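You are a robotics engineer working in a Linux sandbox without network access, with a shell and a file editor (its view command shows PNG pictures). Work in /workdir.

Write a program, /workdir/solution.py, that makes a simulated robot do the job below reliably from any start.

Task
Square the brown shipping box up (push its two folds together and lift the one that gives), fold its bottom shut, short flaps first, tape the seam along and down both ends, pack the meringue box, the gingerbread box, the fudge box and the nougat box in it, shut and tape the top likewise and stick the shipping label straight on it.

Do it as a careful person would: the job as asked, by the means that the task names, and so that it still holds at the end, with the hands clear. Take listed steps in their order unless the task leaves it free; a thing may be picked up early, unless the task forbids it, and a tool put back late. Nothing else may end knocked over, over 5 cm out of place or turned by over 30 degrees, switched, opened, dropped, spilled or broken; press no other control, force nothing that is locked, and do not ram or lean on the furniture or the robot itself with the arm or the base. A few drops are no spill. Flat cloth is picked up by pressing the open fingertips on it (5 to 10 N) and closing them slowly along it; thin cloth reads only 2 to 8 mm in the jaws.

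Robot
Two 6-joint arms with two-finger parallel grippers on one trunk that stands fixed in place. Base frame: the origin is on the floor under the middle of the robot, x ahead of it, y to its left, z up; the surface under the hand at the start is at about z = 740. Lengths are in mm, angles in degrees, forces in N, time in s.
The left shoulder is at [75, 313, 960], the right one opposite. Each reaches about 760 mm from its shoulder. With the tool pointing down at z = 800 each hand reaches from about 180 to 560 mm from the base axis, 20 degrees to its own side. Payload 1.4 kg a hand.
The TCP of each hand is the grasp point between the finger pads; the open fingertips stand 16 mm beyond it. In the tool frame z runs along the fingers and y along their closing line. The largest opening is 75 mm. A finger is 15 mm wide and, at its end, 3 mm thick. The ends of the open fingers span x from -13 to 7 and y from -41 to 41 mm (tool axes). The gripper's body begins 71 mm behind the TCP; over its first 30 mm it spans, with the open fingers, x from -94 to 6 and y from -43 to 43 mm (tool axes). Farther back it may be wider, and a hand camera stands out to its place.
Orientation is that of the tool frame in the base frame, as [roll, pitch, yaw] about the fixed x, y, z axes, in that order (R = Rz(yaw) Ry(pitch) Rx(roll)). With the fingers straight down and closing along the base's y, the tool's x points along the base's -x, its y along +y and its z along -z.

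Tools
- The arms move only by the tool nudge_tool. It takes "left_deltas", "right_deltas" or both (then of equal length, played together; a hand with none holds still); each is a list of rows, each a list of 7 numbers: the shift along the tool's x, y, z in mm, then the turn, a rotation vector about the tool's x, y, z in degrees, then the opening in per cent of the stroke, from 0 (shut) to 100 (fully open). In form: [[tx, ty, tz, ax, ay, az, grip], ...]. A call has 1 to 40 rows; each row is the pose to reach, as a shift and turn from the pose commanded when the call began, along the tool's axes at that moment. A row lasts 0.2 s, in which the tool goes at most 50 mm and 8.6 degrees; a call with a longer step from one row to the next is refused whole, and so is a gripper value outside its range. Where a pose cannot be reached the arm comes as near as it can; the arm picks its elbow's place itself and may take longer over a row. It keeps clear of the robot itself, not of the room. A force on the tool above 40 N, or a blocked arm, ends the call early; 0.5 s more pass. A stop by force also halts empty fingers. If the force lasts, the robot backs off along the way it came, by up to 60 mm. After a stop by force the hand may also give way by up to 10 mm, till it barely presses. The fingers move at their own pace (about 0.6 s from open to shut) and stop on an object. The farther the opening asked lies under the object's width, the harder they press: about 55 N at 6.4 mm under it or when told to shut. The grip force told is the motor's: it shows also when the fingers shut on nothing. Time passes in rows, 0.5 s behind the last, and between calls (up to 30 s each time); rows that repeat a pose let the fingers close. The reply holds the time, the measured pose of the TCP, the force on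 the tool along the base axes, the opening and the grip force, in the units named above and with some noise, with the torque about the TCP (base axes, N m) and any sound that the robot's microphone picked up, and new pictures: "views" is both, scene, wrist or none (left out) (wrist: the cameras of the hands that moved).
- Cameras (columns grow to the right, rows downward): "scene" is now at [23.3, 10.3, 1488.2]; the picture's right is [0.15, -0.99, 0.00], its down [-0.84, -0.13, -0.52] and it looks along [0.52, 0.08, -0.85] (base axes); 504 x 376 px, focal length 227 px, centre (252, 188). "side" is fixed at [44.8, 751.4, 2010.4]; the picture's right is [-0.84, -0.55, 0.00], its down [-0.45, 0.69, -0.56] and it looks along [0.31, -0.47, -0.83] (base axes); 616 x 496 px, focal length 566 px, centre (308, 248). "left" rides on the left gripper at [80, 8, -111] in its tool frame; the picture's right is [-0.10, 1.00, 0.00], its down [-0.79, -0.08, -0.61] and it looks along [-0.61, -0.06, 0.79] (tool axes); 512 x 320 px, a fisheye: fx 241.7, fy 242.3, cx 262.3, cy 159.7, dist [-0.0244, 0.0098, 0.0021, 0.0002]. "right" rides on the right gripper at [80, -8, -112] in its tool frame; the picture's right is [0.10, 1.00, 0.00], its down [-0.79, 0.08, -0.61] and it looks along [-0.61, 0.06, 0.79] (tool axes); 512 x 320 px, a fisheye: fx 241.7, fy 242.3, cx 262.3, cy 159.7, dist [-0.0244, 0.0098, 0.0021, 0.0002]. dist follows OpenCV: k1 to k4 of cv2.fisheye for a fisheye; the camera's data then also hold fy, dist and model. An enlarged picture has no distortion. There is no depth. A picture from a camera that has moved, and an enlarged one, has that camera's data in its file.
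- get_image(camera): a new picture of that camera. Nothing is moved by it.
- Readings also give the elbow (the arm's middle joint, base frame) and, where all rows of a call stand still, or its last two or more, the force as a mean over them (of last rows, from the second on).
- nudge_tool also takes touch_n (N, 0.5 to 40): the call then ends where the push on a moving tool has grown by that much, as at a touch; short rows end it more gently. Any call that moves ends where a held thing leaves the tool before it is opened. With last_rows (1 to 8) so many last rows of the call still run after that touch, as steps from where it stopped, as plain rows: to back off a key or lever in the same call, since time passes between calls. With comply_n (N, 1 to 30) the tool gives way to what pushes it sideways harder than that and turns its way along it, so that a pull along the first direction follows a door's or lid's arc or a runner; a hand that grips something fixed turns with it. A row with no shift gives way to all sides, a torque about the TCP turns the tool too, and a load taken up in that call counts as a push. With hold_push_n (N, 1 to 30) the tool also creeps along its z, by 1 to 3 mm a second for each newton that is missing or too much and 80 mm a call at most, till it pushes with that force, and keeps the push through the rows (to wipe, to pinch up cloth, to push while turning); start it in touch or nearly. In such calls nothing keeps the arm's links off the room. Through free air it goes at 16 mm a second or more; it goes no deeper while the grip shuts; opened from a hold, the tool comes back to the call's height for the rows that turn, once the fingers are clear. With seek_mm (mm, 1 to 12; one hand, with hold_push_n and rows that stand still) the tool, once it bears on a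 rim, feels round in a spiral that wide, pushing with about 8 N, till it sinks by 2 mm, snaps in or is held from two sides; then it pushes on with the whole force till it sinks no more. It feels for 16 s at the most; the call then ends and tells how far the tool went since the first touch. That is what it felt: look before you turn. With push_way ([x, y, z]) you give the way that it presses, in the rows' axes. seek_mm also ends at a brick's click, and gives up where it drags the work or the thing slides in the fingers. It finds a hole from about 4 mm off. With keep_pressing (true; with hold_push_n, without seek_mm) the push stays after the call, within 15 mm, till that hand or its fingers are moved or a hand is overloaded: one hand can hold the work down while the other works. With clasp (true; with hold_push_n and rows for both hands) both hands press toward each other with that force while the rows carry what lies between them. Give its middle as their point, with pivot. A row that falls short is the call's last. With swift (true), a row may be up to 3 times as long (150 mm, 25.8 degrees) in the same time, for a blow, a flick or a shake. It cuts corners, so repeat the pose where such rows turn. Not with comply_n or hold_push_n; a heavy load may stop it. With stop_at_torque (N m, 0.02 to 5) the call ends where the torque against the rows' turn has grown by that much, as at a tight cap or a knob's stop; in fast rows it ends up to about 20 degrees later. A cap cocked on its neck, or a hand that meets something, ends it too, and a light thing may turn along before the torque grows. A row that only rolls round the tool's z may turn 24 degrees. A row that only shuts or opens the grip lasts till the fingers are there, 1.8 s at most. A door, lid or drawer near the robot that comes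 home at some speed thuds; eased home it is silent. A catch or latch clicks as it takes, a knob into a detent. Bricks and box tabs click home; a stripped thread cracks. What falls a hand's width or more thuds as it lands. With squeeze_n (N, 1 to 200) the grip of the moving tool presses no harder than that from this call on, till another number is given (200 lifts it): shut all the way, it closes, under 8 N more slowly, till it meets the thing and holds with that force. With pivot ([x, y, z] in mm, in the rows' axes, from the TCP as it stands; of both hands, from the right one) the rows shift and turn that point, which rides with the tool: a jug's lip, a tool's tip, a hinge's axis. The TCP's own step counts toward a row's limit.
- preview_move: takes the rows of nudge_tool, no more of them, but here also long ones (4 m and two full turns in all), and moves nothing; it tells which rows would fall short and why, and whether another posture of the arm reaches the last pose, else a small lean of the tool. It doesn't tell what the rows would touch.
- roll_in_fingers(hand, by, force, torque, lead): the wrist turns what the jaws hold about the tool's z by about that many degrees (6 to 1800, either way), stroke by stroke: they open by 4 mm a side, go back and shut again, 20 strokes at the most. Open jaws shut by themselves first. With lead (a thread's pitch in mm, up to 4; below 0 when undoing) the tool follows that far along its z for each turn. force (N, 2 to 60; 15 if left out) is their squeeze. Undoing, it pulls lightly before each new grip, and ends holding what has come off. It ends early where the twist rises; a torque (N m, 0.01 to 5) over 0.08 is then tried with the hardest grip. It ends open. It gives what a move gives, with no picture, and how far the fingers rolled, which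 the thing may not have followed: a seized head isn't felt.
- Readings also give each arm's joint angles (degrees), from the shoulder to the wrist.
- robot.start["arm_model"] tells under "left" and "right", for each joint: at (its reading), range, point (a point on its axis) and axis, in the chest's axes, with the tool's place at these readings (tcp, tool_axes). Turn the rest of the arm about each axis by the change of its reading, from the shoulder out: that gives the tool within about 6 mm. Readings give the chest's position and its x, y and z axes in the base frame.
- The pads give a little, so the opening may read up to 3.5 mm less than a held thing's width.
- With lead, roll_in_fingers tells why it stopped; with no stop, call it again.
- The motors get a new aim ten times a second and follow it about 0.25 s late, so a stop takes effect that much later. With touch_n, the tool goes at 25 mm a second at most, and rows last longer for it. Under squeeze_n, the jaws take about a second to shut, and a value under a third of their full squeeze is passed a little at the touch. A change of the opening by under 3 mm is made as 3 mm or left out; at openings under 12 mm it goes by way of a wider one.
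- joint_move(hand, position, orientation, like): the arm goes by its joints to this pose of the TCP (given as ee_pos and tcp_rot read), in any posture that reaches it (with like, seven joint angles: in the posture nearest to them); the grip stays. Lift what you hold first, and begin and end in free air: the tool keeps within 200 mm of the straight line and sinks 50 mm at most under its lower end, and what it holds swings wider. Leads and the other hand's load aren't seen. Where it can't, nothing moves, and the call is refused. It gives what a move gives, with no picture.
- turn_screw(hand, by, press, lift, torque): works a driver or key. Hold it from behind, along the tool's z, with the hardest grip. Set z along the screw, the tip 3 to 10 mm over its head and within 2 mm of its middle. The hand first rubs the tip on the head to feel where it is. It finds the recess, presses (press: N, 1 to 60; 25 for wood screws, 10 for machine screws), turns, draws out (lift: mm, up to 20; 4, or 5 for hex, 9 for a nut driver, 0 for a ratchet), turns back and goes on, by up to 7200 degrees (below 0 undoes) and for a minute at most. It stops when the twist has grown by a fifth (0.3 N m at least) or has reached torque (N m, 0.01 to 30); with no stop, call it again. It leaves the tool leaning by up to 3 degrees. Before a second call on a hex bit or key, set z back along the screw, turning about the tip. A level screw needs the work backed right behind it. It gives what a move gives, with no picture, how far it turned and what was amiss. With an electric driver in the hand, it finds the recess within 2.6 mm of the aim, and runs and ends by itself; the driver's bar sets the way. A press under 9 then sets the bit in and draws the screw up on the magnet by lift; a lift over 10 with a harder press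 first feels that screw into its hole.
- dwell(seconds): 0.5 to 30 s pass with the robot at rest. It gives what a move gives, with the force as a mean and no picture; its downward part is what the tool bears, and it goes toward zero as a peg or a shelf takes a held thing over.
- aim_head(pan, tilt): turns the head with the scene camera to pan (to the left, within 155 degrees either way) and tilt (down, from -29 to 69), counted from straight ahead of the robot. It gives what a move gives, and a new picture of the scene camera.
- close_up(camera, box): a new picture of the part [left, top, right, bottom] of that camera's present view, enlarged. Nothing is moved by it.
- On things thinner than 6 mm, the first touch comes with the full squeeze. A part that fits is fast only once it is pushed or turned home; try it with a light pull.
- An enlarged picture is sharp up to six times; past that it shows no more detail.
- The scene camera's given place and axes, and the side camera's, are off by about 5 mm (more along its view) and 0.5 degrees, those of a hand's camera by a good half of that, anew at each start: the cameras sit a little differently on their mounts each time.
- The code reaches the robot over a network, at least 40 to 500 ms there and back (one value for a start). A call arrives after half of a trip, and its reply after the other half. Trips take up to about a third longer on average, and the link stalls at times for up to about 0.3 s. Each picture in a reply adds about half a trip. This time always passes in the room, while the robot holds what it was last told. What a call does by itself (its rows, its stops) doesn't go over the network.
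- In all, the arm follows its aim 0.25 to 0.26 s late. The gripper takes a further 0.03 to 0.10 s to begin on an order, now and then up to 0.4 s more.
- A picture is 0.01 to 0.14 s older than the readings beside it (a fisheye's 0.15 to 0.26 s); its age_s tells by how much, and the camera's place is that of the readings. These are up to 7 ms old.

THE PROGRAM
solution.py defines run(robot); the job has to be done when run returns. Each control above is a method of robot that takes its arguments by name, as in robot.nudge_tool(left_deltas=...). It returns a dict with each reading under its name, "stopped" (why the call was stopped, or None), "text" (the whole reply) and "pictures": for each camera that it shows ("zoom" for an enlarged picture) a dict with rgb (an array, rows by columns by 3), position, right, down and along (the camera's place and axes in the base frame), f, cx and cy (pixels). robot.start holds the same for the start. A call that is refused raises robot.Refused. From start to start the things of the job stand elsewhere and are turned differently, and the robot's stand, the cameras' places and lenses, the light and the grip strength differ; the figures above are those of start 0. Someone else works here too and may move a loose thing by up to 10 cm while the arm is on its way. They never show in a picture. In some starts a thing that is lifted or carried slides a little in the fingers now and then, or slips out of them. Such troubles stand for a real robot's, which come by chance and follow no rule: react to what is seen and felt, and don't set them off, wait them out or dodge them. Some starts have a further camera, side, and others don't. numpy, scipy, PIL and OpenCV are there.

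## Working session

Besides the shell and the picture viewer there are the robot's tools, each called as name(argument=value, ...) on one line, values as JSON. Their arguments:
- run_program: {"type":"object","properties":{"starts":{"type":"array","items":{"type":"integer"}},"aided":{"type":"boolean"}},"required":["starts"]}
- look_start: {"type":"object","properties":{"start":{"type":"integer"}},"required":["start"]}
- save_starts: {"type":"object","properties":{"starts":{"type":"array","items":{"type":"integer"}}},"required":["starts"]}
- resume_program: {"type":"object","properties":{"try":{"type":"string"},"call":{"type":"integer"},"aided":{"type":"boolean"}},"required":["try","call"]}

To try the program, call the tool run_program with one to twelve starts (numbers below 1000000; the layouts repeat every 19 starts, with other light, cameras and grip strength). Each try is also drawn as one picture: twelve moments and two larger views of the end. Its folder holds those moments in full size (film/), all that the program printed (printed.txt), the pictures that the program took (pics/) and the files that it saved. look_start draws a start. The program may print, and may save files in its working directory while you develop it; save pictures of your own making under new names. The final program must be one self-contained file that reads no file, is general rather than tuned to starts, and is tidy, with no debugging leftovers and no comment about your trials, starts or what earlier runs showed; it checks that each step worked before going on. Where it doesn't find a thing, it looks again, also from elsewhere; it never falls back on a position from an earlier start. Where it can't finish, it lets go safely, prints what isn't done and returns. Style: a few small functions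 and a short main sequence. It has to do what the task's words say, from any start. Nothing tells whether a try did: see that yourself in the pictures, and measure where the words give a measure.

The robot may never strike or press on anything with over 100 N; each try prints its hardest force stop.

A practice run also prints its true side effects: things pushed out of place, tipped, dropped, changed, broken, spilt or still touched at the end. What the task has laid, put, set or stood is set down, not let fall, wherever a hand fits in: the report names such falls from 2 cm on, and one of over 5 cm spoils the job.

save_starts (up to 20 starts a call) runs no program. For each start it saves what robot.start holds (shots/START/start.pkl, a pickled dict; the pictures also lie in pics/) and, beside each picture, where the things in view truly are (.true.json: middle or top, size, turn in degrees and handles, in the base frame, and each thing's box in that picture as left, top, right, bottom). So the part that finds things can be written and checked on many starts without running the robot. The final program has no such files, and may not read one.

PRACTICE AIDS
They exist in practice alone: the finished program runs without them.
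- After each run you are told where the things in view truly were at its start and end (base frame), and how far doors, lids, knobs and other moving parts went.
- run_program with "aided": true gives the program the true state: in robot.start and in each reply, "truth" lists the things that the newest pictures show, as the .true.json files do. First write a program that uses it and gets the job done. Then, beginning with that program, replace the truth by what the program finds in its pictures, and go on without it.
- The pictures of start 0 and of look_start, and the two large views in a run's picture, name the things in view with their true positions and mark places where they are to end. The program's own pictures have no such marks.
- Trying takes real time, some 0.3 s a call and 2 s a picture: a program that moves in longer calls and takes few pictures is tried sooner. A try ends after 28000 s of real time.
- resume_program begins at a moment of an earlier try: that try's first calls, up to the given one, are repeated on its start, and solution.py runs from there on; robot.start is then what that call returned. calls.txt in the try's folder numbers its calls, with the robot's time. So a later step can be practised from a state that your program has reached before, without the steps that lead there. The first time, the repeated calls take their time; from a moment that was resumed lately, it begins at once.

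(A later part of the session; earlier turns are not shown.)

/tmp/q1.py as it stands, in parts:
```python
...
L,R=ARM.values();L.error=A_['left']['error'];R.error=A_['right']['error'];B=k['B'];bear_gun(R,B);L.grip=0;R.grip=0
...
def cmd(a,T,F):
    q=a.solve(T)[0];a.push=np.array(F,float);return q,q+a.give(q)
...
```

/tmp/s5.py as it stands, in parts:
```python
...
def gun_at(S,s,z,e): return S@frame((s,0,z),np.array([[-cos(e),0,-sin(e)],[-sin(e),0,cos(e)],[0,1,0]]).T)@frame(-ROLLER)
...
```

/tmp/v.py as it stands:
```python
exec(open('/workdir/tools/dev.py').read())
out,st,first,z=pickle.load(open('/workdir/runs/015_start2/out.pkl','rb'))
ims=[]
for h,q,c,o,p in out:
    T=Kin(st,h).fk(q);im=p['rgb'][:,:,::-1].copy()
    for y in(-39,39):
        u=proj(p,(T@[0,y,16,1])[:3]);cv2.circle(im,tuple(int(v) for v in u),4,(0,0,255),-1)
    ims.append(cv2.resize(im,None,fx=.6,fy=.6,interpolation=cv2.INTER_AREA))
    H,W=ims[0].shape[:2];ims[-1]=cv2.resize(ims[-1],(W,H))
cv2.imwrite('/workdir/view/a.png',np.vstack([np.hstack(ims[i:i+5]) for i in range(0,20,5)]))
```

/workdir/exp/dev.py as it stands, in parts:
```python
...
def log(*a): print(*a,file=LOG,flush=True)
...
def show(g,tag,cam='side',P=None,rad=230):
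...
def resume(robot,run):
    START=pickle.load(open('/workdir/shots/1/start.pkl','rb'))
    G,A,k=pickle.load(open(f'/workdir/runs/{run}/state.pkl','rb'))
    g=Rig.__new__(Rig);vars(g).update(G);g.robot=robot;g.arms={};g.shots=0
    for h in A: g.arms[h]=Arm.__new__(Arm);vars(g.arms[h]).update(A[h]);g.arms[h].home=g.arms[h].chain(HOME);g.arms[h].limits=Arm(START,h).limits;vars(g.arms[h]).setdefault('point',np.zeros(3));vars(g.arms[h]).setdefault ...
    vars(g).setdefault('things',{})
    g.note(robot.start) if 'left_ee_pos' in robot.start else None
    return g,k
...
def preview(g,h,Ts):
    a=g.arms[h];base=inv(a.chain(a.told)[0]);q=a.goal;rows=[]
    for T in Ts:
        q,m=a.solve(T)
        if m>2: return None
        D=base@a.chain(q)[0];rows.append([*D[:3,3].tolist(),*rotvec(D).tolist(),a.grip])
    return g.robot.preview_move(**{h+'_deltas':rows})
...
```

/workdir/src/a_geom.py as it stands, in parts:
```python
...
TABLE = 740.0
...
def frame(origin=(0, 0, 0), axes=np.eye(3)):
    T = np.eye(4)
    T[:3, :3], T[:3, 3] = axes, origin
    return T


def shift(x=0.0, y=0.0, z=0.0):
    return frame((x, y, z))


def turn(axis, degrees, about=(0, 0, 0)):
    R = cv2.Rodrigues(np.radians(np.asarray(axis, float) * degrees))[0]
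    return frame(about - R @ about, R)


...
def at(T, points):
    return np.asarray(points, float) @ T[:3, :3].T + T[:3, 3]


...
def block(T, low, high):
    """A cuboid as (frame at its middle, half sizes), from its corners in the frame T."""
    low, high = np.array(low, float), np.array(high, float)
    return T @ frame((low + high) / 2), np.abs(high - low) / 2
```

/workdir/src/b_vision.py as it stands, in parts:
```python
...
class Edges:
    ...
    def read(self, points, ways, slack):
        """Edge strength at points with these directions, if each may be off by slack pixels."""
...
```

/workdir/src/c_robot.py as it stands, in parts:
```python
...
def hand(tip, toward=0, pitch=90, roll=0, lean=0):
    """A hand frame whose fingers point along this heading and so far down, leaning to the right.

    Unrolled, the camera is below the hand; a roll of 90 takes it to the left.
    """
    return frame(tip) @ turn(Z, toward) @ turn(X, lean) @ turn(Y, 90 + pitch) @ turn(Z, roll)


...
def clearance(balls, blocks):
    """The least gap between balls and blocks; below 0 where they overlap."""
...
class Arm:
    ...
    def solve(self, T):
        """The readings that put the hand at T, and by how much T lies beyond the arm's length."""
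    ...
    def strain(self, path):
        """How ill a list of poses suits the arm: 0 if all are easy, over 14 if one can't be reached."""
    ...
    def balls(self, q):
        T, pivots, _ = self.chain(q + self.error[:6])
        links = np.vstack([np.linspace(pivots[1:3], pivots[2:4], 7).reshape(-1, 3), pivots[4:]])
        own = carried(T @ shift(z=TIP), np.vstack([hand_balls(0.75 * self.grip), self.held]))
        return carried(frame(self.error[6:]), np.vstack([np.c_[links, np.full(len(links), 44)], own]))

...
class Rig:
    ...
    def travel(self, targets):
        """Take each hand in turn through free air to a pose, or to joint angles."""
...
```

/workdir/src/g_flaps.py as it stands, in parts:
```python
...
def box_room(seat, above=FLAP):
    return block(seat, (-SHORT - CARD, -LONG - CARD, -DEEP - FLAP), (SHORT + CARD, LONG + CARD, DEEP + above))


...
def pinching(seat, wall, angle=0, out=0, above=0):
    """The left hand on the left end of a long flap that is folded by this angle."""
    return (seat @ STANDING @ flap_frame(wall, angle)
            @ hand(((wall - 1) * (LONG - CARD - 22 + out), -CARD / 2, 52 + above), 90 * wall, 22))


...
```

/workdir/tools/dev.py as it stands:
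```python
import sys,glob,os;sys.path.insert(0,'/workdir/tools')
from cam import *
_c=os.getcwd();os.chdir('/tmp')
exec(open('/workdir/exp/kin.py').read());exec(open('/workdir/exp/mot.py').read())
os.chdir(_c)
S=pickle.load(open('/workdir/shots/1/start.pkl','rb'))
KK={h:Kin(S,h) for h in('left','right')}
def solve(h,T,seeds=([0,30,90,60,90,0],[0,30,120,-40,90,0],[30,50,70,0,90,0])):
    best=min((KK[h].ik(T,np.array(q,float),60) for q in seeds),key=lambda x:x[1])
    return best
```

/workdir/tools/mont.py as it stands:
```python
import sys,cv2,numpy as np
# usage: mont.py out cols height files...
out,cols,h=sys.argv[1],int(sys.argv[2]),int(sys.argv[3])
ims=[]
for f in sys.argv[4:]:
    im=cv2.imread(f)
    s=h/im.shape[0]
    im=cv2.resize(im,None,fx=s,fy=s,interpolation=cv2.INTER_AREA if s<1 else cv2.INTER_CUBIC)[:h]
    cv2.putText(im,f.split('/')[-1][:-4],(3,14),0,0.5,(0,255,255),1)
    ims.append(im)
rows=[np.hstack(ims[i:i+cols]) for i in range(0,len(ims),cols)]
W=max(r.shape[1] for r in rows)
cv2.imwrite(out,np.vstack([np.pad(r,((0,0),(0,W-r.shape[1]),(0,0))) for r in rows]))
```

```bash
cd /workdir && cat src/h_gun.py src/i_tape.py exp/dev.py exp/gun.py exp/e35.py exp/e36.py mk.sh l.sh; cat /tmp/q1.py
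```

```text
# ---------------------------------------------------------------- the tape gun

# The gun's frame lies in the middle of its handle: x toward the roller, z up as it lies on the table.
ROLL, ROLLER, GUN_LEVEL = np.array([121.0, 24, 0]), np.array([229.0, -34, 0]), TABLE + 29

GUN_BALLS = np.array([(-48, 0, 0, 22), (-10, 0, 0, 22), (30, 0, 0, 22), (*ROLL, 60), (185, -10, 0, 36), (*ROLLER, 28)])
CARRY, WIELD = hand((38, 0, -10), 0, 72), hand((45, 0, -10), 0, 88, 180)   # the right hand's grasps
VISE = turn(X, 180) @ hand((0, 0, -10), 0, 90, 180)                         # the left hand's, from the other side
SWAP = aim((330, 0, 1130), -Y, X)                                           # where the grasp is changed


def ring(middle, radius, count=24):
    points = [middle + radius * level(angle) for angle in np.linspace(0, 360, count + 1)]
    return list(zip(points, points[1:]))


def gun_model():
    """The gun's edges, and blocks that fill it."""
    handle = block(np.eye(4), (-64, -11, -16), (64, 11, 16))
    solids = [block(frame(middle) @ turn(Z, angle), (-0.9 * radius, -0.37 * radius, -24),
                    (0.9 * radius, 0.37 * radius, 24))
              for middle, radius in ((ROLL, 54), (ROLLER, 12)) for angle in (0, 45, 90, 135)]
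    lines = ring(ROLL + 24 * Z, 54) + ring(ROLL + 24 * Z, 38) + ring(ROLL - 24 * Z, 54) + ring(ROLLER + 25 * Z, 12, 8)
    return block_edges([handle]) + lines, solids + [handle]


def find_gun(rig, guess, spread, others=()):
    lines, solids = gun_model()
    T, fit = locate(Edges(rig.look(at(guess, 85 * X), 190)), lines, guess, spread, solids, rig.blocks() + list(others))
    log("gun", T[:3, 3], round(heading(T[:3, 0]), 1), round(fit, 2), "rel", (inv(guess) @ T)[:3, 3], rotvec(inv(guess) @ T))
    return T


def bear_gun(arm, grasp):
    T = inv(grasp)
    arm.load, arm.point, arm.held = (at(T, (100, 8, 0)), 5.3), at(T, ROLLER), carried(T, GUN_BALLS)


def empty(arm):
    arm.load, arm.point, arm.held = (FREE, 0.0), FREE, np.zeros((0, 4))


def hand_over(rig, giver, held, grasp):
    """Let the other hand take the gun in the air; returns its grasp."""
    taker, gun = OTHER[giver], rig.pose(giver) @ inv(held)
    rig.grip({taker: 52})
    rig.travel({taker: gun @ grasp @ shift(z=-65)})
    rig.settle(taker)
    rig.move({taker: gun @ grasp}, speed=50)
    rig.settle(taker)
    dev(rig, "by")
    rig.grip({taker: 0})
    dev(rig, "both")
    log(inv(grasp) @ held @ inv(rig.pose(giver)) @ rig.pose(taker) @ (0, 0, 0, 1))
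    empty(rig.arms[giver])
    bear_gun(rig.arms[taker], grasp)
    rig.ease({side: rig.goal(side) for side in HANDS})
    rig.grip({giver: 52})
    rig.move({giver: rig.goal(giver) @ shift(z=-65)}, speed=80)
    rig.settle(taker)
    dev(rig, "passed")
    return grasp


def regrasp(rig, held, grasp):
    """Change the right hand's grasp of the gun, with the left hand for a vise."""
    rig.travel({"right": SWAP @ held})
    rig.settle("right")
    grasp = hand_over(rig, "left", hand_over(rig, "right", held, VISE), grasp)
    rig.park("left")
    return grasp


def take_gun(rig, gun):
    rig.grip({"right": 50})
    rig.travel({"right": shift(z=110) @ gun @ CARRY})
    rig.move({"right": shift(z=45) @ gun @ CARRY})
    rig.settle("right")
    rig.move({"right": gun @ CARRY}, speed=50)
    rig.settle("right")
    rig.grip({"right": 0})
    bear_gun(rig.arms["right"], CARRY)
    rig.ease({"right": [shift(z=20) @ gun @ CARRY, shift(-15, 0, 120) @ gun @ CARRY]})
    dev(rig, "lifted")

# ---------------------------------------------------------------- taping

# A seam frame lies on the middle of the seam: x toward the end nearer the robot, z up.
END, RIM = LONG + CARD, 12.0     # where the end walls are, and the roller's radius


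def taping(seam, s, z, slope):
    """The gun's frame with its roller at (s, z) and its handle rising at this slope behind it."""
    return seam @ aim((s, 0, z), Y, (cos(slope), 0, -sin(slope))) @ turn(Z, 0) @ frame(-ROLLER)


def hold_shut(rig, seat):
    """Press both long flaps down with the left hand's two fingers."""
    holder = seat @ hand((0, 72, DEEP + CARD), -90, 45)
    aside = frame(-5 * seat[:3, 0])
    rig.grip({"left": 72})
    rig.travel({"left": aside @ shift(z=85) @ holder})
    rig.settle("left")
    rig.move({"left": aside @ shift(z=45) @ holder}, speed=40)
    rig.move({"left": shift(z=20) @ holder}, speed=40, push={"left": -10 * Z})
    dev(rig, "half")
    rig.arms["left"].grip = 82
    rig.reach({"left": holder}, {"left": -15 * Z}, most=4)
    dev(rig, "shut")


def tape(rig, seat, grasp):
    seam = seat @ shift(z=DEEP + CARD) @ turn(Z, 90)

    def roll(s, z, slope, ahead=0, down=0, within=4, speed=40):
        rig.reach({"right": gun_at(seam, s, z, slope) @ grasp}, {"right": seam[:3, :3] @ (ahead, 0, -down)},
                  within=within, speed=speed)
        a = rig.arms["right"]
        log((s, z, slope, ahead, down), at(inv(seam) @ rig.pose("right"), a.point), "trim", seam[:3, :3].T @ a.trim,
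            "L", at(inv(seam), rig.pose("left")[:3, 3]), [l for l in rig.last["text"].splitlines() if "heard" in l])

    wall = END + RIM
    rig.travel({"right": gun_at(seam, -wall - 35, 10, 97) @ grasp})
    hold_shut(rig, seat)
    roll(-wall - 14, -70, 97, within=2)
    roll(-wall - 1, -70, 97)
    for z in (-70, -55, -40, -25, -12):
        roll(-wall, z, 97, 8, speed=25)
    show(rig, "wall1", "side", P=at(seam, (-100, 0, -20)), rad=150)
    roll(-wall, -6, 97, 6)
    roll(-wall - 1, -6, 97, 0.01)
    roll(-wall - 2, 20, 97, within=3)
    roll(-99, 18, 97, within=2)
    for down in (2, 5, 8):
        roll(-99, RIM, 97, 0, down, within=2)
    for s, slope in ((-85, 92), (-55, 83), (-20, 72)):
        roll(s, RIM, slope, 0, 8)
    dev(rig, "mid")
    rig.ease({"left": [rig.goal("left"), shift(z=25) @ rig.goal("left") @ shift(z=-40)]})
    rig.park("left")
    for s, slope in ((15, 62), (50, 55), (80, 50), (100, 47)):
        roll(s, RIM, slope, 0, 8)
    dev(rig, "top")
    rig.grip({"left": 0})
    presser = seat @ hand((68, 25, DEEP + CARD + 2), -150, 40, -45)
    rig.travel({"left": shift(z=45) @ presser})
    rig.settle("left")
    rig.move({"left": presser}, speed=40)
    rig.reach({"left": presser}, {"left": -20 * Z}, most=4)
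    dev(rig, "press")
    roll(106, RIM, 47, 0, 6)
    roll(106, RIM + 1, 47, 0, 0.01)
    roll(wall + 8, RIM + 2, 47, within=3)
    roll(wall + 6, -15, 47, within=2)
    for ahead in (2, 5, 8):
        roll(wall, -15, 47, -ahead, within=2)
    show(rig, "wall2", "side", P=at(seam, (100, 0, -20)), rad=150)
    for z in (-30, -45, -60):
        roll(wall, z, 47, -8, speed=25)
    dev(rig, "down")
    for slope in (52, 57, 62, 67):
        roll(wall, -60, slope, -6)
        show(rig, "e%d" % slope, "side", P=at(seam, (100, 0, -20)), rad=150)
    roll(wall + 30, -60, 60)
    roll(wall + 30, 40, 60)
    rig.ease({"left": [presser, shift(z=45) @ presser]})
    rig.park("left")
    dev(rig, "off")

# ---- dev helpers
import pickle,os
np.set_printoptions(precision=1,suppress=True,linewidth=200)
LOG=open('log.txt','w')
def log(*a): print(*a,file=LOG,flush=True)
def things(r): return {t['name'].replace('brown shipping box','').strip():t for t in r.get('truth',[])}
def show(g,tag,cam='side',P=None,rad=230):
    if P is None: r=g.robot.get_image(camera=cam)
    else:
        p=g.side if cam=='side' else g.camera;P=np.array(P,float);size=np.array(p['rgb'].shape[1::-1])
        half=np.minimum(size/size[1]*rad*scale(p,P),size/2).astype(int);m=np.clip(project(p,P),half,size-half).astype(int)
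        r=g.robot.close_up(camera=cam,box=np.r_[m-half,m+half].tolist())
    g.shots=getattr(g,'shots',0)+1;os.makedirs('s',exist_ok=True)
    cv2.imwrite('s/%02d_%s.png'%(g.shots,tag),list(r['pictures'].values())[0]['rgb'][:,:,::-1])
    t=things(r)
    log(tag,'|',' '.join(f"{''.join(w[0] for w in k.split())}={v['now']:.0f}" for k,v in sorted(t.items()) if 'now' in v and abs(v['now'])>0.6),'| in',t.get('inside',{}).get('top'),t.get('inside',{}).get('yaw'),'| box',t.get('',{}).get('centre'),t.get('',{}).get('tilt'),'| tips',g.pose('left')[:3,3],g.pose('right')[:3,3])
    u=t.get(getattr(g,'watch',None))
    if u: log('     ',{k:v for k,v in u.items() if k in('centre','yaw','tilt','handles','foot_top_z')},'Fr',g.last['right_force'],g.opening('right'))
    new=[k for k in t if 'tape' in k and k!='red tape gun']
    for k in new: log('     ',t[k])
    return t
def save(g,**k):
    pickle.dump(({n:v for n,v in vars(g).items() if n not in('robot','arms')},{h:vars(a) for h,a in g.arms.items()},k),open('state.pkl','wb'))
def resume(robot,run):
    START=pickle.load(open('/workdir/shots/1/start.pkl','rb'))
    G,A,k=pickle.load(open(f'/workdir/runs/{run}/state.pkl','rb'))
    g=Rig.__new__(Rig);vars(g).update(G);g.robot=robot;g.arms={};g.shots=0
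    for h in A: g.arms[h]=Arm.__new__(Arm);vars(g.arms[h]).update(A[h]);g.arms[h].home=g.arms[h].chain(HOME);g.arms[h].limits=Arm(START,h).limits;vars(g.arms[h]).setdefault('point',np.zeros(3));vars(g.arms[h]).setdefault('load',(np.zeros(3),0.));vars(g.arms[h]).setdefault('held',np.zeros((0,4)));vars(g.arms[h]).setdefault('trim',np.zeros(3))
    vars(g).setdefault('things',{})
    g.note(robot.start) if 'left_ee_pos' in robot.start else None
    return g,k
def lowest(T,op=0):
    return min(at(T,finger_corners(s,op))[:,2].min() for s in(-1,1))
def touch(g,h,T,op=0):
    a=g.arms[h];T=shift(z=TABLE-lowest(T,op))@T
    g.move({h:shift(z=14)@T});g.settle(h);g.move({h:shift(z=-12)@T},speed=30);g.rest()
    q=a.read-(a.goal-a.read)/6;dz=TABLE-lowest(a.pose(q),op);log('touch',h,'dz',dz,g.pose(h)[:3,3]-T[:3,3],g.last[h+'_force'])
    g.move({h:shift(z=14)@T},speed=60);a.error[8]+=dz
def st(g,h,tag=''):
    a=g.arms[h];G=g.goal(h)[:3,3]
    log(tag,h[0],'goal',G,'is',g.pose(h)[:3,3]-G,'told',a.pose(a.told)[:3,3]-G,'F',np.array(g.last[h+'_force']))
def preview(g,h,Ts):
    a=g.arms[h];base=inv(a.chain(a.told)[0]);q=a.goal;rows=[]
    for T in Ts:
        q,m=a.solve(T)
        if m>2: return None
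        D=base@a.chain(q)[0];rows.append([*D[:3,3].tolist(),*rotvec(D).tolist(),a.grip])
    return g.robot.preview_move(**{h+'_deltas':rows})
def leaning(tip,yaw,tilt,pitch):
    return turn(level(yaw),tilt,np.array(tip,float))@hand(tip,yaw,pitch)
def creep(g,h,T,n):
    A=g.goal(h)
    for i in range(n): g.move({h:between(A,T,(i+1)/n)},speed=20);g.settle(h)
def dev(g,tag,rad=240):
    if not hasattr(g,'focus'): return
    t=show(g,tag,getattr(g,'cam','scene'),P=g.focus,rad=rad)
UN=[0]
def unreach(*a):
    UN[0]+=1
    if UN[0]<4 or UN[0]%20==0: log('UNREACH',UN[0],*a)
def gun_at(S,s,z,e): return S@frame((s,0,z),np.array([[-cos(e),0,-sin(e)],[-sin(e),0,cos(e)],[0,1,0]]).T)@frame(-ROLLER)
class Stroke:
    def __init__(s,g,S,B): s.g,s.S,s.B,s.trim=g,S,B,np.zeros(3);s.a=g.arms['right']
    def where(s): return at(inv(s.S)@s.g.pose('right'),s.a.point)
    def go(s,u,z,e,fu=0,fz=0,tol=4,speed=40,cam=None,tries=4):
        g,S,a=s.g,s.S,s.a;F=S[:3,:3]@(fu,0,fz);P=np.eye(3)-(np.outer(unit(F),unit(F)) if F.any() else 0)
        heard=[]
        for i in range(tries):
            g.move({'right':gun_at(S,u,z,e)@s.B},speed=speed,push={'right':F+s.trim})
            heard+=[l for l in g.last['text'].splitlines() if 'heard' in l]
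            J=a.jacobian(a.goal,a.point);K=inv(J*np.degrees(1/STIFFNESS)@J.T+np.eye(3))
            miss=P@at(a.pose(a.goal)-a.pose(a.read),a.point)
            s.trim=s.trim+0.7*P@K@miss;s.trim*=min(1,6/np.linalg.norm(s.trim))
            if np.linalg.norm(miss)<tol: break
        log((u,z,e,fu,fz),i,'roller',s.where(),'trim',S[:3,:3].T@s.trim,'F',S[:3,:3].T@g.last['right_force'],heard)
        if cam: show(g,'s%d_z%d_e%d'%(u,z,e),cam,P=at(S,(np.clip(u,-100,100),0,-20)),rad=120)
def run(robot):
    g,k=resume(robot,'071_start1');g.focus=np.array([450,20,900.]);g.cam='scene'
    seat,B=k['seat'],k['B']
    g.travel({'right':SWAP@B});g.settle('right');g.rest()
    T=find_gun(g,g.pose('right')@inv(B),(6,3,6,0,8,2));B=inv(T)@g.pose('right');bear_gun(g.arms['right'],B)
    tape(g,seat,B)
    g.travel({'right':turn(Z,-40,(60,-300,0))@SWAP@B})
    show(g,'end','scene',P=seat[:3,3],rad=130);show(g,'endS','side',P=seat[:3,3],rad=130)
    save(g,seat=seat,B=B,home=k['home'])
import re
def run(robot):
    g,k=resume(robot,'072_start1');r=robot.start
    r=g.note(robot.dwell(seconds=0.5));L,R=g.arms.values();ql,qr=L.read,R.read;L.grip=R.grip=0
    T=R.chain(qr)[0];out=[]
    for d in [(0,1,0),(-1,1,0),(1,1,0),(0,1,1),(0,1,-1),(1,1,1),(1,0,0),(1,1,-1),(1,2,2),(-1,1,-1)]:
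        D=T[:3,:3].T@unit(d)
        p=robot.preview_move(right_deltas=[[*(D*s).tolist(),0,0,0,0] for s in np.arange(1,41)*3.])
        m=re.search(r'row (\d+): ([^;]*);',p['text']);out.append((d,m.groups() if m else None));log(out[-1])
    log(p['text'][:600])
    pickle.dump((ql,qr,out),open('out.pkl','wb'))
#!/bin/bash
cd /workdir; cat src/[a-y]_*.py exp/dev.py exp/gun.py exp/$1.py > solution.py; python3 -m py_compile solution.py
#!/bin/bash
# l.sh [cols height] : log of last run and montage of its shots
cd /workdir; d=$(ls -d runs/* | tail -1); echo $d; cat $d/log.txt | cut -c1-220; tail -1 $d/calls.txt; rm -f view/a.png
[ -n "$1" ] && python3 tools/mont.py view/a.png $1 $2 $(ls $d/s/*.png | sed -n "${3:-p}"); date +%H:%M
exec(open('/workdir/tools/lay.py').read());exec(open('/workdir/exp/gun.py').read())
G_,A_,k=pickle.load(open('/workdir/runs/072_start1/state.pkl','rb'))
L,R=ARM.values();L.error=A_['left']['error'];R.error=A_['right']['error'];B=k['B'];bear_gun(R,B);L.grip=0;R.grip=0
print(L.error,R.error)
def gaps(ql,qr):
    A=L.balls(ql);Bb=R.balls(qr);D=np.linalg.norm(A[:,None,:3]-Bb[:,:3],axis=2)-A[:,3:]-Bb[:,3]
    out=[]
    for M in (D[:,:-6],D[:,-6:]):
        i,j=np.unravel_index(M.argmin(),M.shape);out.append((round(M.min()),i,j))
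    return out
def cmd(a,T,F):
    q=a.solve(T)[0];a.push=np.array(F,float);return q,q+a.give(q)
if __name__=='__main__':
  seat=k['seat'];S=seat@shift(z=55)@turn(Z,90)
  P=seat @ hand((68, 25, DEEP + CARD + 2), -150, 40, -45)
  ql,cl=cmd(L,P,(0,0,-20));print(ql,cl)
  for key,F in (((100,12,47),(-1,-5,-8)),((106,12,47),(-1,-5,-6)),((106,13,47),(-1,-5,0)),((126,-45,47),(-8,-5,0)),((126,-60,62),(-6,-5,0))):
    qr,cr=cmd(R,gun_at(S,*key)@B,S[:3,:3]@F);print(key,'true',gaps(ql,qr),'cmd',gaps(cl,cr),'mixed',gaps(ql,cr))
```

```bash
cd /workdir && cat tools/lay.py tools/v.py && cat > /tmp/q2.py <<'E'
import sys
__name__='x';exec(open('/tmp/q1.py').read())
rng=np.random.default_rng(0)
def setup(seat):
    S=seat@shift(z=55)@turn(Z,90)
    out=[]
    for key,F in (((106,12,47),(0,-3,-6)),((134,14,47),(0,-3,0)),((126,-15,47),(-8,-3,0)),((126,-60,47),(-8,-3,0)),((126,-60,62),(-6,-3,0))):
        qr,cr=cmd(R,gun_at(S,*key)@B,S[:3,:3]@F);out.append((R.balls(qr),R.balls(cr)[:-6],R.strain(gun_at(S,*key)@B)))
    return out
def gp(A,Bb): return (np.linalg.norm(A[:,None,:3]-Bb[:,:3],axis=2)-A[:,3:]-Bb[:,3]).min()
def score(seat,RB,p,full=False):
    P=seat@hand((p[0],p[1],57),p[2],p[3],p[4])
    st=L.strain([P,shift(z=25)@P@shift(z=-10)])
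    ql,cl=cmd(L,P,seat[:3,:3]@(0,4,-18))
    lim=min((cl-L.limits[0]).min(),(L.limits[1]-cl).min())
    A,C=L.balls(ql),L.balls(cl)
    t=min(gp(A,b[0]) for b in RB);c=min(gp(C,b[1]) for b in RB)
    low=(A[:,2]-A[:,3]);low=np.delete(low,[16,26]).min()-seat[2,3]-55
    s=min(t-10,c-42)-max(st-8,0)*3-max(2-lim,0)*3-max(3-low,0)*3
    return (s,t,c,st,lim,low,ql) if full else s
lo=np.array([30,-50,-190,20,-180.]);hi=np.array([68,45,-50,95,180.])
for z in (871,795):
  for cx,cy,yaw in ((475,16,54),(480,16,62),(480,16,70),(480,-40,56)):
    seat=shift(cx,cy,z)@turn(Z,yaw);RB=setup(seat)
    P=rng.uniform(lo,hi,(500,5));sc=[score(seat,RB,p) for p in P];top=P[np.argsort(sc)[-4:]]
    res=[]
    for p in top:
        b=score(seat,RB,p)
        for i in range(200):
            n=np.clip(p+rng.normal(0,1,5)*(6,10,8,6,15)*(1-i/220),lo,hi);s=score(seat,RB,n)
            if s>b:p,b=n,s
        res.append((b,p))
    b,p=max(res,key=lambda r:r[0]);f=score(seat,RB,p,True)
    print(z,cx,cy,yaw,'Rstrain',np.round([r[2] for r in RB]),p.round(),np.round(f[:6]),f[6].round(),flush=True)
E
time python3 /tmp/q2.py
```

```text
exec(open('/workdir/tools/v.py').read())
def log(*a): pass
FL={0:(466,5,-29),1:(478,100,0),2:(366,55,7),3:(444,-25,11),4:(378,-50,0),5:(374,-71,28),6:(359,-114,-29),7:(514,104,-13),8:(426,-157,13),9:(438,53,-34),10:(271,66,8),11:(428,50,0),12:(447,-40,16),13:(347,32,-1),14:(466,-9,17),15:(428,50,0),16:(486,-31,-4),17:(469,-58,16),18:(378,50,0)}
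def truth(n):
    T={}
    for f in glob.glob(f'/workdir/shots/{n}/pics/*.true.json'):
        d=json.load(open(f))
        for t in (d if isinstance(d,list) else d['things']): T[t['name']]=t
    return T
START=pickle.load(open('/workdir/shots/1/start.pkl','rb'))
ARM={h:Arm(START,h) for h in HANDS}
def bench(n): return shift(*FL[n][:2],TABLE)@turn(Z,FL[n][2])
import glob,pickle,sys,time,json,os
for f in sorted(glob.glob('/workdir/src/[a-y]_*.py')): exec(compile(open(f).read(),f,'exec'))
np.set_printoptions(precision=1,suppress=True,linewidth=200)
def loadpic(f):
    p=json.load(open(f[:-4]+'.json'));p={k:(np.array(v) if isinstance(v,list) else v) for k,v in p.items()};p['rgb']=cv2.imread(f)[:,:,::-1].copy();return p
def draw(p,lines,T=np.eye(4),blocks=(),im=None,k=1,col=(0,255,0)):
    if im is None: im=cv2.resize(p['rgb'][:,:,::-1],None,fx=k,fy=k,interpolation=cv2.INTER_CUBIC)
    P,_=dotted(lines,4);P=at(T,P);P=P[~hidden(p,P,[(T@B,h) for B,h in blocks])]
    for u in (project(p,P)+.5)*k-.5:
        if 0<=u[0]<im.shape[1]-1 and 0<=u[1]<im.shape[0]-1: im[int(u[1]+.5),int(u[0]+.5)]=col
    return im
def sheet(ims,cols,f='/workdir/view/a.png'):
    H=max(i.shape[0] for i in ims);W=max(i.shape[1] for i in ims);ims=[np.pad(i,((0,H-i.shape[0]),(0,W-i.shape[1]),(0,0))) for i in ims]
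    ims+=[ims[0]*0]*(-len(ims)%cols);cv2.imwrite(f,np.vstack([np.hstack(ims[i:i+cols]) for i in range(0,len(ims),cols)]))
def things(r): return {t['name'].replace('brown shipping box','').strip():t for t in r.get('truth',[])}
[ 0.   0.1  1.  -0.  -1.2 -2.  -5.3 -2.5  2.6] [ -0.5   0.4   0.1  -3.8  -1.3   2.1 -27.2  -7.1   2.3]
871 475 16 54 Rstrain [ 9. 31. 25. 25.  0.] [  68.   44. -144.   20.  -85.] [-6. 35. 80.  0. 33. -7.] [ 4. 47. 73. 48. 22.  9.]
871 480 16 62 Rstrain [ 0. 23. 16. 16.  0.] [  68.   30. -156.   20.  -81.] [ 24.  66. 103.   1.  23.  -7.] [ 5. 55. 57. 65. 21. -6.]
871 480 16 70 Rstrain [ 0. 14.  7.  7.  0.] [  68.   -8. -163.   22.  -66.] [ 50.  92. 124.   0.  23.  -7.] [  7.  57.  49.  62.  24. -11.]
871 480 -40 56 Rstrain [ 3. 26. 19. 19.  0.] [  68.   26. -154.   22.  -70.] [ 27.  68. 111.   3.  20.  -7.] [12. 62. 42. 65. 23. -7.]
795 475 16 54 Rstrain [ 9. 31. 25. 25.  0.] [  64.   44. -136.   30.  -63.] [16. 26. 58.  0. 43.  3.] [ 7. 42. 92. 21. 35.  4.]
795 480 16 62 Rstrain [ 0. 23. 16. 16.  0.] [  68.   25. -162.   30.  -61.] [46. 56. 88.  4. 18.  3.] [  8.  64.  48.  70.  31. -31.]
795 480 16 70 Rstrain [ 0. 14.  7.  7.  0.] [  68.    3. -168.   31.  -65.] [ 74.  86. 116.   0.  21.   3.] [  9.  65.  47.  65.  32. -21.]
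795 480 -40 56 Rstrain [ 3. 26. 19. 19.  0.] [  68.   23. -157.   29.  -64.] [50. 61. 95.  0. 21.  3.] [ 14.  70.  39.  65.  30. -18.]
real	0m21.485s
user	0m20.471s
sys	0m0.211s
```

```bash
cd /workdir && cat > /tmp/q3.py <<'E'
__name__='x';exec(open('/tmp/q1.py').read())
easel=lambda x:[block(shift(x,0,TABLE)@turn(Y,30),(0,-450,0),(300,450,300))]
print('z cx cy yaw | R start,wall1top,mid,end1,end2 | easel | Lhold | pinch')
for cy in (20,-40,-100):
 for cx in (460,480,500):
  for yaw in (56,64,72,80):
    row=[]
    for z in (871,795):
      seat=shift(cx,cy,z)@turn(Z,yaw);S=seat@shift(z=55)@turn(Z,90)
      keys=[(-150,10,97),(-140,-70,97),(-128,20,97),(-20,12,72),(134,14,47),(126,-60,47),(126,-60,62)]
      Ts=[gun_at(S,*kk)@B for kk in keys]
      st=[round(R.strain(T)) for T in Ts]
      ea=min(clearance(R.balls(R.solve(T)[0]),easel(620)) for T in Ts)
      H=seat@hand((0,72,55),-90,45)
      row.append(f"{st} ea{ea:.0f} H{L.strain([H,shift(z=85)@H]):.0f} P{L.strain(shift(z=12)@pinching(seat,0,42)):.0f}")
    print(cy,cx,yaw,'|'.join(row))
E
python3 /tmp/q3.py
```

```text
[ 0.   0.1  1.  -0.  -1.2 -2.  -5.3 -2.5  2.6] [ -0.5   0.4   0.1  -3.8  -1.3   2.1 -27.2  -7.1   2.3]
z cx cy yaw | R start,wall1top,mid,end1,end2 | easel | Lhold | pinch
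20 460 56 [0, 0, 0, 0, 46, 39, 1] ea35 H0 P0|[0, 0, 0, 0, 46, 39, 1] ea-3 H0 P0
20 460 64 [0, 0, 0, 0, 41, 34, 0] ea23 H0 P0|[0, 0, 0, 0, 41, 34, 0] ea-15 H0 P0
20 460 72 [25, 0, 11, 0, 31, 23, 0] ea13 H0 P0|[0, 0, 0, 0, 31, 23, 0] ea-25 H0 P0
20 460 80 [58, 23, 43, 0, 15, 7, 0] ea18 H0 P0|[33, 8, 16, 0, 15, 7, 0] ea-30 H0 P0
20 480 56 [0, 0, 0, 0, 26, 19, 0] ea18 H0 P0|[0, 0, 0, 0, 26, 19, 0] ea-20 H0 P0
20 480 64 [10, 0, 0, 0, 21, 14, 0] ea5 H0 P0|[0, 0, 0, 0, 21, 14, 0] ea-33 H0 P0
20 480 72 [43, 8, 29, 0, 11, 3, 0] ea-3 H0 P0|[18, 0, 0, 0, 11, 3, 0] ea-42 H0 P0
20 480 80 [76, 42, 61, 0, 0, 0, 0] ea14 H0 P0|[52, 28, 35, 0, 0, 0, 0] ea-32 H0 P0
20 500 56 [0, 0, 0, 0, 6, 0, 0] ea1 H0 P0|[0, 0, 0, 0, 6, 0, 0] ea-37 H0 P0
20 500 64 [28, 0, 15, 0, 1, 0, 0] ea-12 H0 P0|[0, 0, 0, 0, 1, 0, 0] ea-50 H0 P0
20 500 72 [61, 28, 47, 0, 0, 0, 0] ea-7 H0 P0|[37, 13, 21, 0, 0, 0, 0] ea-54 H0 P0
20 500 80 [95, 61, 79, 0, 0, 0, 0] ea11 H0 P0|[71, 47, 54, 0, 0, 0, 0] ea-33 H0 P0
-40 460 56 [0, 0, 0, 0, 46, 39, 1] ea35 H0 P0|[0, 0, 0, 0, 46, 39, 1] ea-3 H0 P0
-40 460 64 [0, 0, 0, 0, 41, 34, 0] ea23 H0 P0|[0, 0, 0, 0, 41, 34, 0] ea-15 H0 P0
-40 460 72 [20, 0, 3, 0, 31, 23, 0] ea13 H0 P0|[0, 0, 0, 0, 31, 27, 0] ea-25 H0 P0
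-40 460 80 [52, 16, 37, 0, 15, 7, 0] ea14 H0 P0|[27, 0, 9, 0, 16, 16, 0] ea-31 H0 P0
-40 480 56 [0, 0, 0, 0, 26, 19, 0] ea18 H0 P0|[0, 0, 0, 0, 26, 19, 0] ea-20 H0 P0
-40 480 64 [3, 0, 0, 0, 21, 14, 0] ea5 H0 P0|[0, 0, 0, 0, 21, 14, 0] ea-33 H0 P0
-40 480 72 [38, 0, 24, 0, 11, 3, 0] ea-4 H0 P0|[13, 0, 0, 0, 11, 4, 0] ea-42 H0 P0
-40 480 80 [71, 35, 55, 0, 0, 0, 0] ea10 H0 P0|[46, 20, 28, 0, 0, 5, 0] ea-37 H0 P0
-40 500 56 [0, 0, 0, 0, 6, 0, 0] ea1 H0 P0|[0, 0, 0, 0, 6, 0, 0] ea-37 H0 P0
-40 500 64 [24, 0, 10, 0, 1, 0, 0] ea-12 H0 P0|[0, 0, 0, 0, 1, 0, 0] ea-50 H0 P0
-40 500 72 [57, 22, 42, 0, 0, 0, 0] ea-11 H0 P0|[32, 7, 15, 0, 0, 0, 0] ea-59 H0 P0
-40 500 80 [89, 55, 73, 0, 0, 0, 0] ea6 H0 P0|[65, 40, 47, 0, 0, 2, 0] ea-39 H0 P0
-100 460 56 [0, 0, 0, 0, 46, 39, 1] ea35 H0 P0|[0, 0, 0, 0, 46, 40, 1] ea-3 H0 P0
-100 460 64 [0, 0, 0, 0, 41, 34, 0] ea23 H0 P0|[0, 0, 0, 0, 41, 42, 2] ea-15 H0 P0
-100 460 72 [22, 0, 7, 0, 31, 27, 0] ea13 H0 P0|[0, 0, 0, 0, 35, 37, 5] ea-25 H0 P0
-100 460 80 [58, 20, 41, 0, 15, 12, 0] ea15 H0 P0|[31, 4, 12, 0, 21, 24, 4] ea-31 H0 P0
-100 480 56 [0, 0, 0, 0, 26, 19, 0] ea18 H0 P0|[0, 0, 0, 0, 26, 19, 0] ea-20 H0 P0
-100 480 64 [8, 0, 0, 0, 21, 14, 0] ea5 H0 P0|[0, 0, 0, 0, 21, 19, 0] ea-33 H0 P0
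-100 480 72 [40, 1, 25, 0, 11, 5, 0] ea-4 H0 P0|[14, 0, 0, 0, 13, 14, 1] ea-42 H0 P0
-100 480 80 [76, 39, 59, 0, 0, 3, 0] ea11 H0 P0|[50, 23, 31, 0, 4, 13, 0] ea-37 H0 P0
-100 500 56 [0, 0, 0, 0, 6, 0, 0] ea1 H0 P0|[0, 0, 0, 0, 6, 0, 0] ea-37 H0 P0
-100 500 64 [26, 0, 12, 0, 1, 0, 0] ea-12 H0 P0|[0, 0, 0, 0, 1, 2, 0] ea-50 H0 P0
-100 500 72 [58, 23, 43, 0, 0, 0, 0] ea-10 H0 P0|[33, 7, 15, 0, 0, 7, 0] ea-59 H0 P0
-100 500 80 [94, 58, 77, 0, 0, 0, 0] ea7 H0 P0|[69, 43, 50, 0, 1, 9, 0] ea-38 H0 P0
```

```bash
cd /workdir && cat > exp/e37.py <<'E'
import re
def run(robot):
    g,k=resume(robot,'071_start1');B=k['B'];R=g.arms['right']
    seat=shift(500,0,871)@turn(Z,62);S=seat@shift(z=55)@turn(Z,90)
    g.things={'box':box_room(k['seat'],60)}
    g.travel({'right':gun_at(S,126,90,47)@B})
    for cy in (20,-40,-100):
      for yaw in (56,66):
        for sz,z in ((871,0),(871,-60),(795,-60)):
            Ts=[]
            for cx in np.linspace(510,400,23):
                seat=shift(cx,cy,sz)@turn(Z,yaw);S=seat@shift(z=55)@turn(Z,90);Ts.append(gun_at(S,126,z,47)@B)
            p=preview(g,'right',Ts)
            m=re.search(r'row (\d+): ([^;]*);',p['text'])
            if m:
                T=Ts[int(m.group(1))-1];log(cy,yaw,sz,z,'cx',510-5*(int(m.group(1))-1),'wrist',at(T,(0,0,-186)),'q',R.solve(T)[0],m.group(2)[-40:])
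            else: log(cy,yaw,sz,z,'ok',at(Ts[-1],(0,0,-186)))
E
./mk.sh e37
```

```text
(no output)
```

resume_program(try="071_start1", call=343, aided=true)

```text
start 1: the program ran to its end; ended at 678 s after 19 calls; force stops 0; side effects: order gun is still touched; picture: runs/074_start1/film.png
truly, at the start (base frame, mm): meringue box middle [409.0, 337.0, 761.0], turned -169.0 degrees; brown shipping box inside top [433.0, 180.0, 823.0], turned -90.0 degrees; gingerbread box middle [401.0, 509.0, 757.0], turned -46.0 degrees; fudge box middle [491.0, -370.0, 755.0], turned 93.0 degrees; nougat box middle [379.0, -408.0, 754.0], turned 130.0 degrees; shipping label middle [583.0, 400.0, 815.0], turned -90.0 degrees; short toadstool stem middle [448.0, -570.0, 777.0], turned -90.0 degrees; tall toadstool stem middle [498.0, -620.0, 788.0], turned -90.0 degrees; chocolate fir middle [548.0, -570.0, 795.0], turned -90.0 degrees; red tape gun middle [486.0, -204.0, 769.0], turned -2.0 degrees; short toadstool stem middle [448.0, -670.0, 777.0], turned -90.0 degrees; chocolate fir middle [548.0, -620.0, 795.0], turned -90.0 degrees; cake pillar middle [598.0, -570.0, 801.0], turned -90.0 degrees; drying block middle [523.0, -645.0, 754.0], turned -90.0 degrees; chocolate fir middle [548.0, -670.0, 795.0], turned -90.0 degrees; cake pillar middle [598.0, -620.0, 801.0], turned -90.0 degrees
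truly, at the end (base frame, mm): brown shipping box middle [439.0, -46.0, 871.0], turned -36.0 degrees; meringue box middle [409.0, 338.0, 761.0], turned -168.0 degrees; gingerbread box middle [401.0, 509.0, 757.0], turned -46.0 degrees; fudge box middle [491.0, -370.0, 755.0], turned 93.0 degrees; nougat box middle [379.0, -408.0, 754.0], turned 130.0 degrees; shipping label middle [583.0, 400.0, 815.0], turned -90.0 degrees; red tape gun middle [346.0, 93.0, 1165.0], turned -25.0 degrees; brown shipping box left bottom flap middle [430.0, 62.0, 920.0], turned to 87.1 degrees (shut 90.0, open 0.0); brown shipping box front bottom flap middle [455.0, -24.0, 952.0], turned to 41.9 degrees (shut 90.0, open 0.0); brown shipping box back bottom flap middle [517.0, 60.0, 947.0], turned to 52.3 degrees (shut 90.0, open 0.0); brown shipping box left wall middle [398.0, 86.0, 871.0], turned to 89.6 degrees (shut 90.0, open 0.0); brown shipping box right bottom flap middle [545.0, -22.0, 920.0], turned to 87.5 degrees (shut 90.0, open 0.0); brown shipping box back wall middle [536.0, 86.0, 871.0], turned to 90.4 degrees (shut 90.0, open 0.0); brown shipping box left top flap middle [398.0, 86.0, 784.0], turned to 0.0 degrees (shut 90.0, open 0.0); label feeder middle [609.0, 400.0, 777.0], turned -90.0 degrees
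truly, parts that move: brown shipping box front bottom flap turns from 90 (shut) to 0 (open) degrees: 41.9 at the start, 41.9 to 41.9 on the way, 41.9 at the end; brown shipping box left bottom flap turns from 90 (shut) to 0 (open) degrees: 87.1 at the start, 87.1 to 87.1 on the way, 87.1 at the end; brown shipping box back bottom flap turns from 90 (shut) to 0 (open) degrees: 52.3 at the start, 52.3 to 52.3 on the way, 52.3 at the end; brown shipping box right bottom flap turns from 90 (shut) to 0 (open) degrees: 87.5 at the start, 87.5 to 87.5 on the way, 87.5 at the end; brown shipping box left wall turns from 90 (shut) to 0 (open) degrees: 89.6 at the start, 89.6 to 89.6 on the way, 89.6 at the end; brown shipping box back wall turns from 90 (shut) to 0 (open) degrees: 90.4 at the start, 90.4 to 90.4 on the way, 90.4 at the end; brown shipping box front top flap turns from 90 (shut) to 0 (open) degrees: 1.1 at the start, 1.1 to 1.1 on the way, 1.1 at the end; brown shipping box left top flap turns from 90 (shut) to 0 (open) degrees: 0 at the start, 0 to 0 on the way, 0 at the end
```

```bash
cd /workdir && ./l.sh
```

```text
runs/074_start1
route right 7 (0, 18) 36.608631649198514 6.03982318773501
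20 56 871 0 ok [ 110.1    3.4 1088.5]
20 56 871 -60 ok [ 110.1    3.4 1028.5]
20 56 795 -60 ok [110.1   3.4 952.5]
20 66 871 0 ok [ 117.4  -46.7 1088.5]
20 66 871 -60 ok [ 117.4  -46.7 1028.5]
20 66 795 -60 ok [117.4 -46.7 952.5]
-40 56 871 0 ok [ 110.1  -56.6 1088.5]
-40 56 871 -60 ok [ 110.1  -56.6 1028.5]
-40 56 795 -60 ok [110.1 -56.6 952.5]
-40 66 871 0 ok [ 117.4 -106.7 1088.5]
-40 66 871 -60 ok [ 117.4 -106.7 1028.5]
-40 66 795 -60 ok [ 117.4 -106.7  952.5]
-100 56 871 0 ok [ 110.1 -116.6 1088.5]
-100 56 871 -60 ok [ 110.1 -116.6 1028.5]
-100 56 795 -60 ok [ 110.1 -116.6  952.5]
-100 66 871 0 ok [ 117.4 -166.7 1088.5]
-100 66 871 -60 ok [ 117.4 -166.7 1028.5]
-100 66 795 -60 cx 405 wrist [ 122.4 -166.7  952.5] q [ 68.2  -0.8 176.  -80.5  94.3 -45.1] oint 3 at its end (1 is at the shoulder)
362 677.6 s preview_move
11:37
```

```bash
cd /workdir && cat > exp/e37.py <<'E'
import re
def run(robot):
    g,k=resume(robot,'071_start1');B=k['B'];R=g.arms['right']
    seat=shift(500,0,871)@turn(Z,62);S=seat@shift(z=55)@turn(Z,90)
    g.things={'box':box_room(k['seat'],60)}
    g.travel({'right':gun_at(S,126,90,47)@B})
    for y in (40,-40,-120):
      for x in (90,120,150,180):
            Ts=[]
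            for z in np.linspace(1050,830,23):
                T=gun_at(S,126,0,47)@B;T=frame((x,y,z)-at(T,(0,0,-186)))@T;Ts.append(T)
            p=preview(g,'right',Ts)
            m=re.search(r'row (\d+): ([^;]*);',p['text'])
            if m:
                T=Ts[int(m.group(1))-1];log('wrist',at(T,(0,0,-186)),'q',R.solve(T)[0],m.group(2)[-60:])
            else: log(x,y,'ok')
    show(g,'side','side')
E
./mk.sh e37
sed -i 's/^  for cx,cy,yaw in .*/  for cx,cy,yaw in ((450,20,60),(450,20,68),(450,20,74),(430,20,68),(430,20,76),(450,-40,66),(450,-100,66)):/' /tmp/q2.py; sed -i 's/low=np.delete(low,\[16,26\])/low=np.delete(low,[16,17,26,27])/' /tmp/q2.py; python3 /tmp/q2.py
```

```text
[ 0.   0.1  1.  -0.  -1.2 -2.  -5.3 -2.5  2.6] [ -0.5   0.4   0.1  -3.8  -1.3   2.1 -27.2  -7.1   2.3]
871 450 20 60 Rstrain [30. 54. 47. 47.  8.] [  68.  -29. -155.   21.  -87.] [17. 58. 99.  4. 20. -7.] [ 8. 64. 41. 67. 22.  6.]
871 450 20 68 Rstrain [21. 47. 39. 39.  0.] [  68.    3. -165.   20.  -73.] [ 46.  88. 120.   6.  18.  -7.] [  6.  55.  56.  70.  21. -17.]
871 450 20 74 Rstrain [11. 38. 30. 30.  0.] [  68.  -18. -170.   20.  -71.] [ 64. 105. 141.   5.  19.  -7.] [  7.  57.  52.  69.  21. -16.]
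871 430 20 68 Rstrain [41. 67. 59. 59. 17.] [  68.   -3. -167.   20.  -80.] [ 47.  89. 120.   7.  18.  -7.] [  7.  54.  59.  71.  22. -14.]
871 430 20 76 Rstrain [27. 54. 46. 46.  1.] [  68.  -50. -168.   23.  -66.] [ 72. 113. 145.   0.  31.  -7.] [ 7. 51. 62. 53. 25. -7.]
871 450 -40 66 Rstrain [24. 49. 42. 42.  0.] [  68.  -13. -166.   23.  -67.] [ 57.  98. 140.   4.  19.  -7.] [ 14.  62.  40.  66.  24. -10.]
871 450 -100 66 Rstrain [24. 49. 42. 43.  0.] [  68.  -50. -159.   49. -171.] [ 61. 102. 156.   6.  10.  -7.] [ 23.  62.  36.  65.  53. 108.]
795 450 20 60 Rstrain [30. 54. 47. 47.  8.] [  68.   45. -163.   26.  -89.] [44. 54. 86.  5. 20.  4.] [  6.  62.  60.  71.  28. -15.]
795 450 20 68 Rstrain [21. 47. 39. 39.  0.] [  68.   10. -169.   25.  -80.] [ 72.  82. 114.   1.  22.   3.] [  7.  63.  56.  67.  26. -17.]
795 450 20 74 Rstrain [11. 38. 30. 30.  0.] [  68.  -20. -170.   24.  -72.] [ 93. 103. 136.   0.  30.   4.] [  7.  61.  59.  57.  25. -14.]
795 430 20 68 Rstrain [41. 67. 59. 59. 17.] [  68.   -3. -169.   26.  -88.] [ 73.  83. 115.   0.  24.   3.] [ 8. 62. 59. 65. 27. -8.]
795 430 20 76 Rstrain [27. 54. 46. 46.  1.] [  68.  -42. -171.   25.  -70.] [101. 112. 143.   0.  34.   4.] [  8.  59.  62.  52.  26. -12.]
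795 450 -40 66 Rstrain [24. 49. 42. 42.  0.] [  68.  -16. -169.   28.  -65.] [ 89. 100. 131.   2.  20.   4.] [ 15.  71.  36.  66.  29. -16.]
795 450 -100 66 Rstrain [25. 51. 48. 53.  4.] [  68.  -48. -158.   38.  -41.] [ 96. 106. 139.   0.  29.   3.] [ 25.  69.  35.  49.  44. -13.]
```

resume_program(try="071_start1", call=343)

```text
start 1: the program ran to its end; ended at 676 s after 14 calls; force stops 0; side effects: order gun is still touched; order gun does not stay where it was left; picture: runs/075_start1/film.png
truly, at the start (base frame, mm): meringue box middle [409.0, 337.0, 761.0], turned -169.0 degrees; brown shipping box inside top [433.0, 180.0, 823.0], turned -90.0 degrees; gingerbread box middle [401.0, 509.0, 757.0], turned -46.0 degrees; fudge box middle [491.0, -370.0, 755.0], turned 93.0 degrees; nougat box middle [379.0, -408.0, 754.0], turned 130.0 degrees; shipping label middle [583.0, 400.0, 815.0], turned -90.0 degrees; short toadstool stem middle [448.0, -570.0, 777.0], turned -90.0 degrees; tall toadstool stem middle [498.0, -620.0, 788.0], turned -90.0 degrees; chocolate fir middle [548.0, -570.0, 795.0], turned -90.0 degrees; red tape gun middle [486.0, -204.0, 769.0], turned -2.0 degrees; short toadstool stem middle [448.0, -670.0, 777.0], turned -90.0 degrees; chocolate fir middle [548.0, -620.0, 795.0], turned -90.0 degrees; cake pillar middle [598.0, -570.0, 801.0], turned -90.0 degrees; drying block middle [523.0, -645.0, 754.0], turned -90.0 degrees; chocolate fir middle [548.0, -670.0, 795.0], turned -90.0 degrees; cake pillar middle [598.0, -620.0, 801.0], turned -90.0 degrees
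truly, at the end (base frame, mm): brown shipping box middle [439.0, -46.0, 871.0], turned -36.0 degrees; meringue box middle [409.0, 338.0, 761.0], turned -168.0 degrees; gingerbread box middle [401.0, 509.0, 757.0], turned -46.0 degrees; fudge box middle [491.0, -370.0, 755.0], turned 93.0 degrees; nougat box middle [379.0, -408.0, 754.0], turned 130.0 degrees; shipping label middle [583.0, 400.0, 815.0], turned -90.0 degrees; red tape gun middle [346.0, 93.0, 1166.0], turned -25.0 degrees; brown shipping box left bottom flap middle [430.0, 62.0, 920.0], turned to 87.1 degrees (shut 90.0, open 0.0); brown shipping box front bottom flap middle [455.0, -24.0, 952.0], turned to 41.9 degrees (shut 90.0, open 0.0); brown shipping box back bottom flap middle [517.0, 60.0, 947.0], turned to 52.3 degrees (shut 90.0, open 0.0); brown shipping box left wall middle [398.0, 86.0, 871.0], turned to 89.6 degrees (shut 90.0, open 0.0); brown shipping box right bottom flap middle [545.0, -22.0, 920.0], turned to 87.5 degrees (shut 90.0, open 0.0); brown shipping box back wall middle [536.0, 86.0, 871.0], turned to 90.4 degrees (shut 90.0, open 0.0); brown shipping box left top flap middle [398.0, 86.0, 784.0], turned to 0.0 degrees (shut 90.0, open 0.0); label feeder middle [609.0, 400.0, 777.0], turned -90.0 degrees
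truly, parts that move: brown shipping box front bottom flap turns from 90 (shut) to 0 (open) degrees: 41.9 at the start, 41.9 to 41.9 on the way, 41.9 at the end; brown shipping box left bottom flap turns from 90 (shut) to 0 (open) degrees: 87.1 at the start, 87.1 to 87.1 on the way, 87.1 at the end; brown shipping box back bottom flap turns from 90 (shut) to 0 (open) degrees: 52.3 at the start, 52.3 to 52.3 on the way, 52.3 at the end; brown shipping box right bottom flap turns from 90 (shut) to 0 (open) degrees: 87.5 at the start, 87.5 to 87.5 on the way, 87.5 at the end; brown shipping box left wall turns from 90 (shut) to 0 (open) degrees: 89.6 at the start, 89.6 to 89.6 on the way, 89.6 at the end; brown shipping box back wall turns from 90 (shut) to 0 (open) degrees: 90.4 at the start, 90.4 to 90.4 on the way, 90.4 at the end; brown shipping box front top flap turns from 90 (shut) to 0 (open) degrees: 1.1 at the start, 1.1 to 1.1 on the way, 1.1 at the end; brown shipping box left top flap turns from 90 (shut) to 0 (open) degrees: 0 at the start, 0 to 0 on the way, 0 at the end
```

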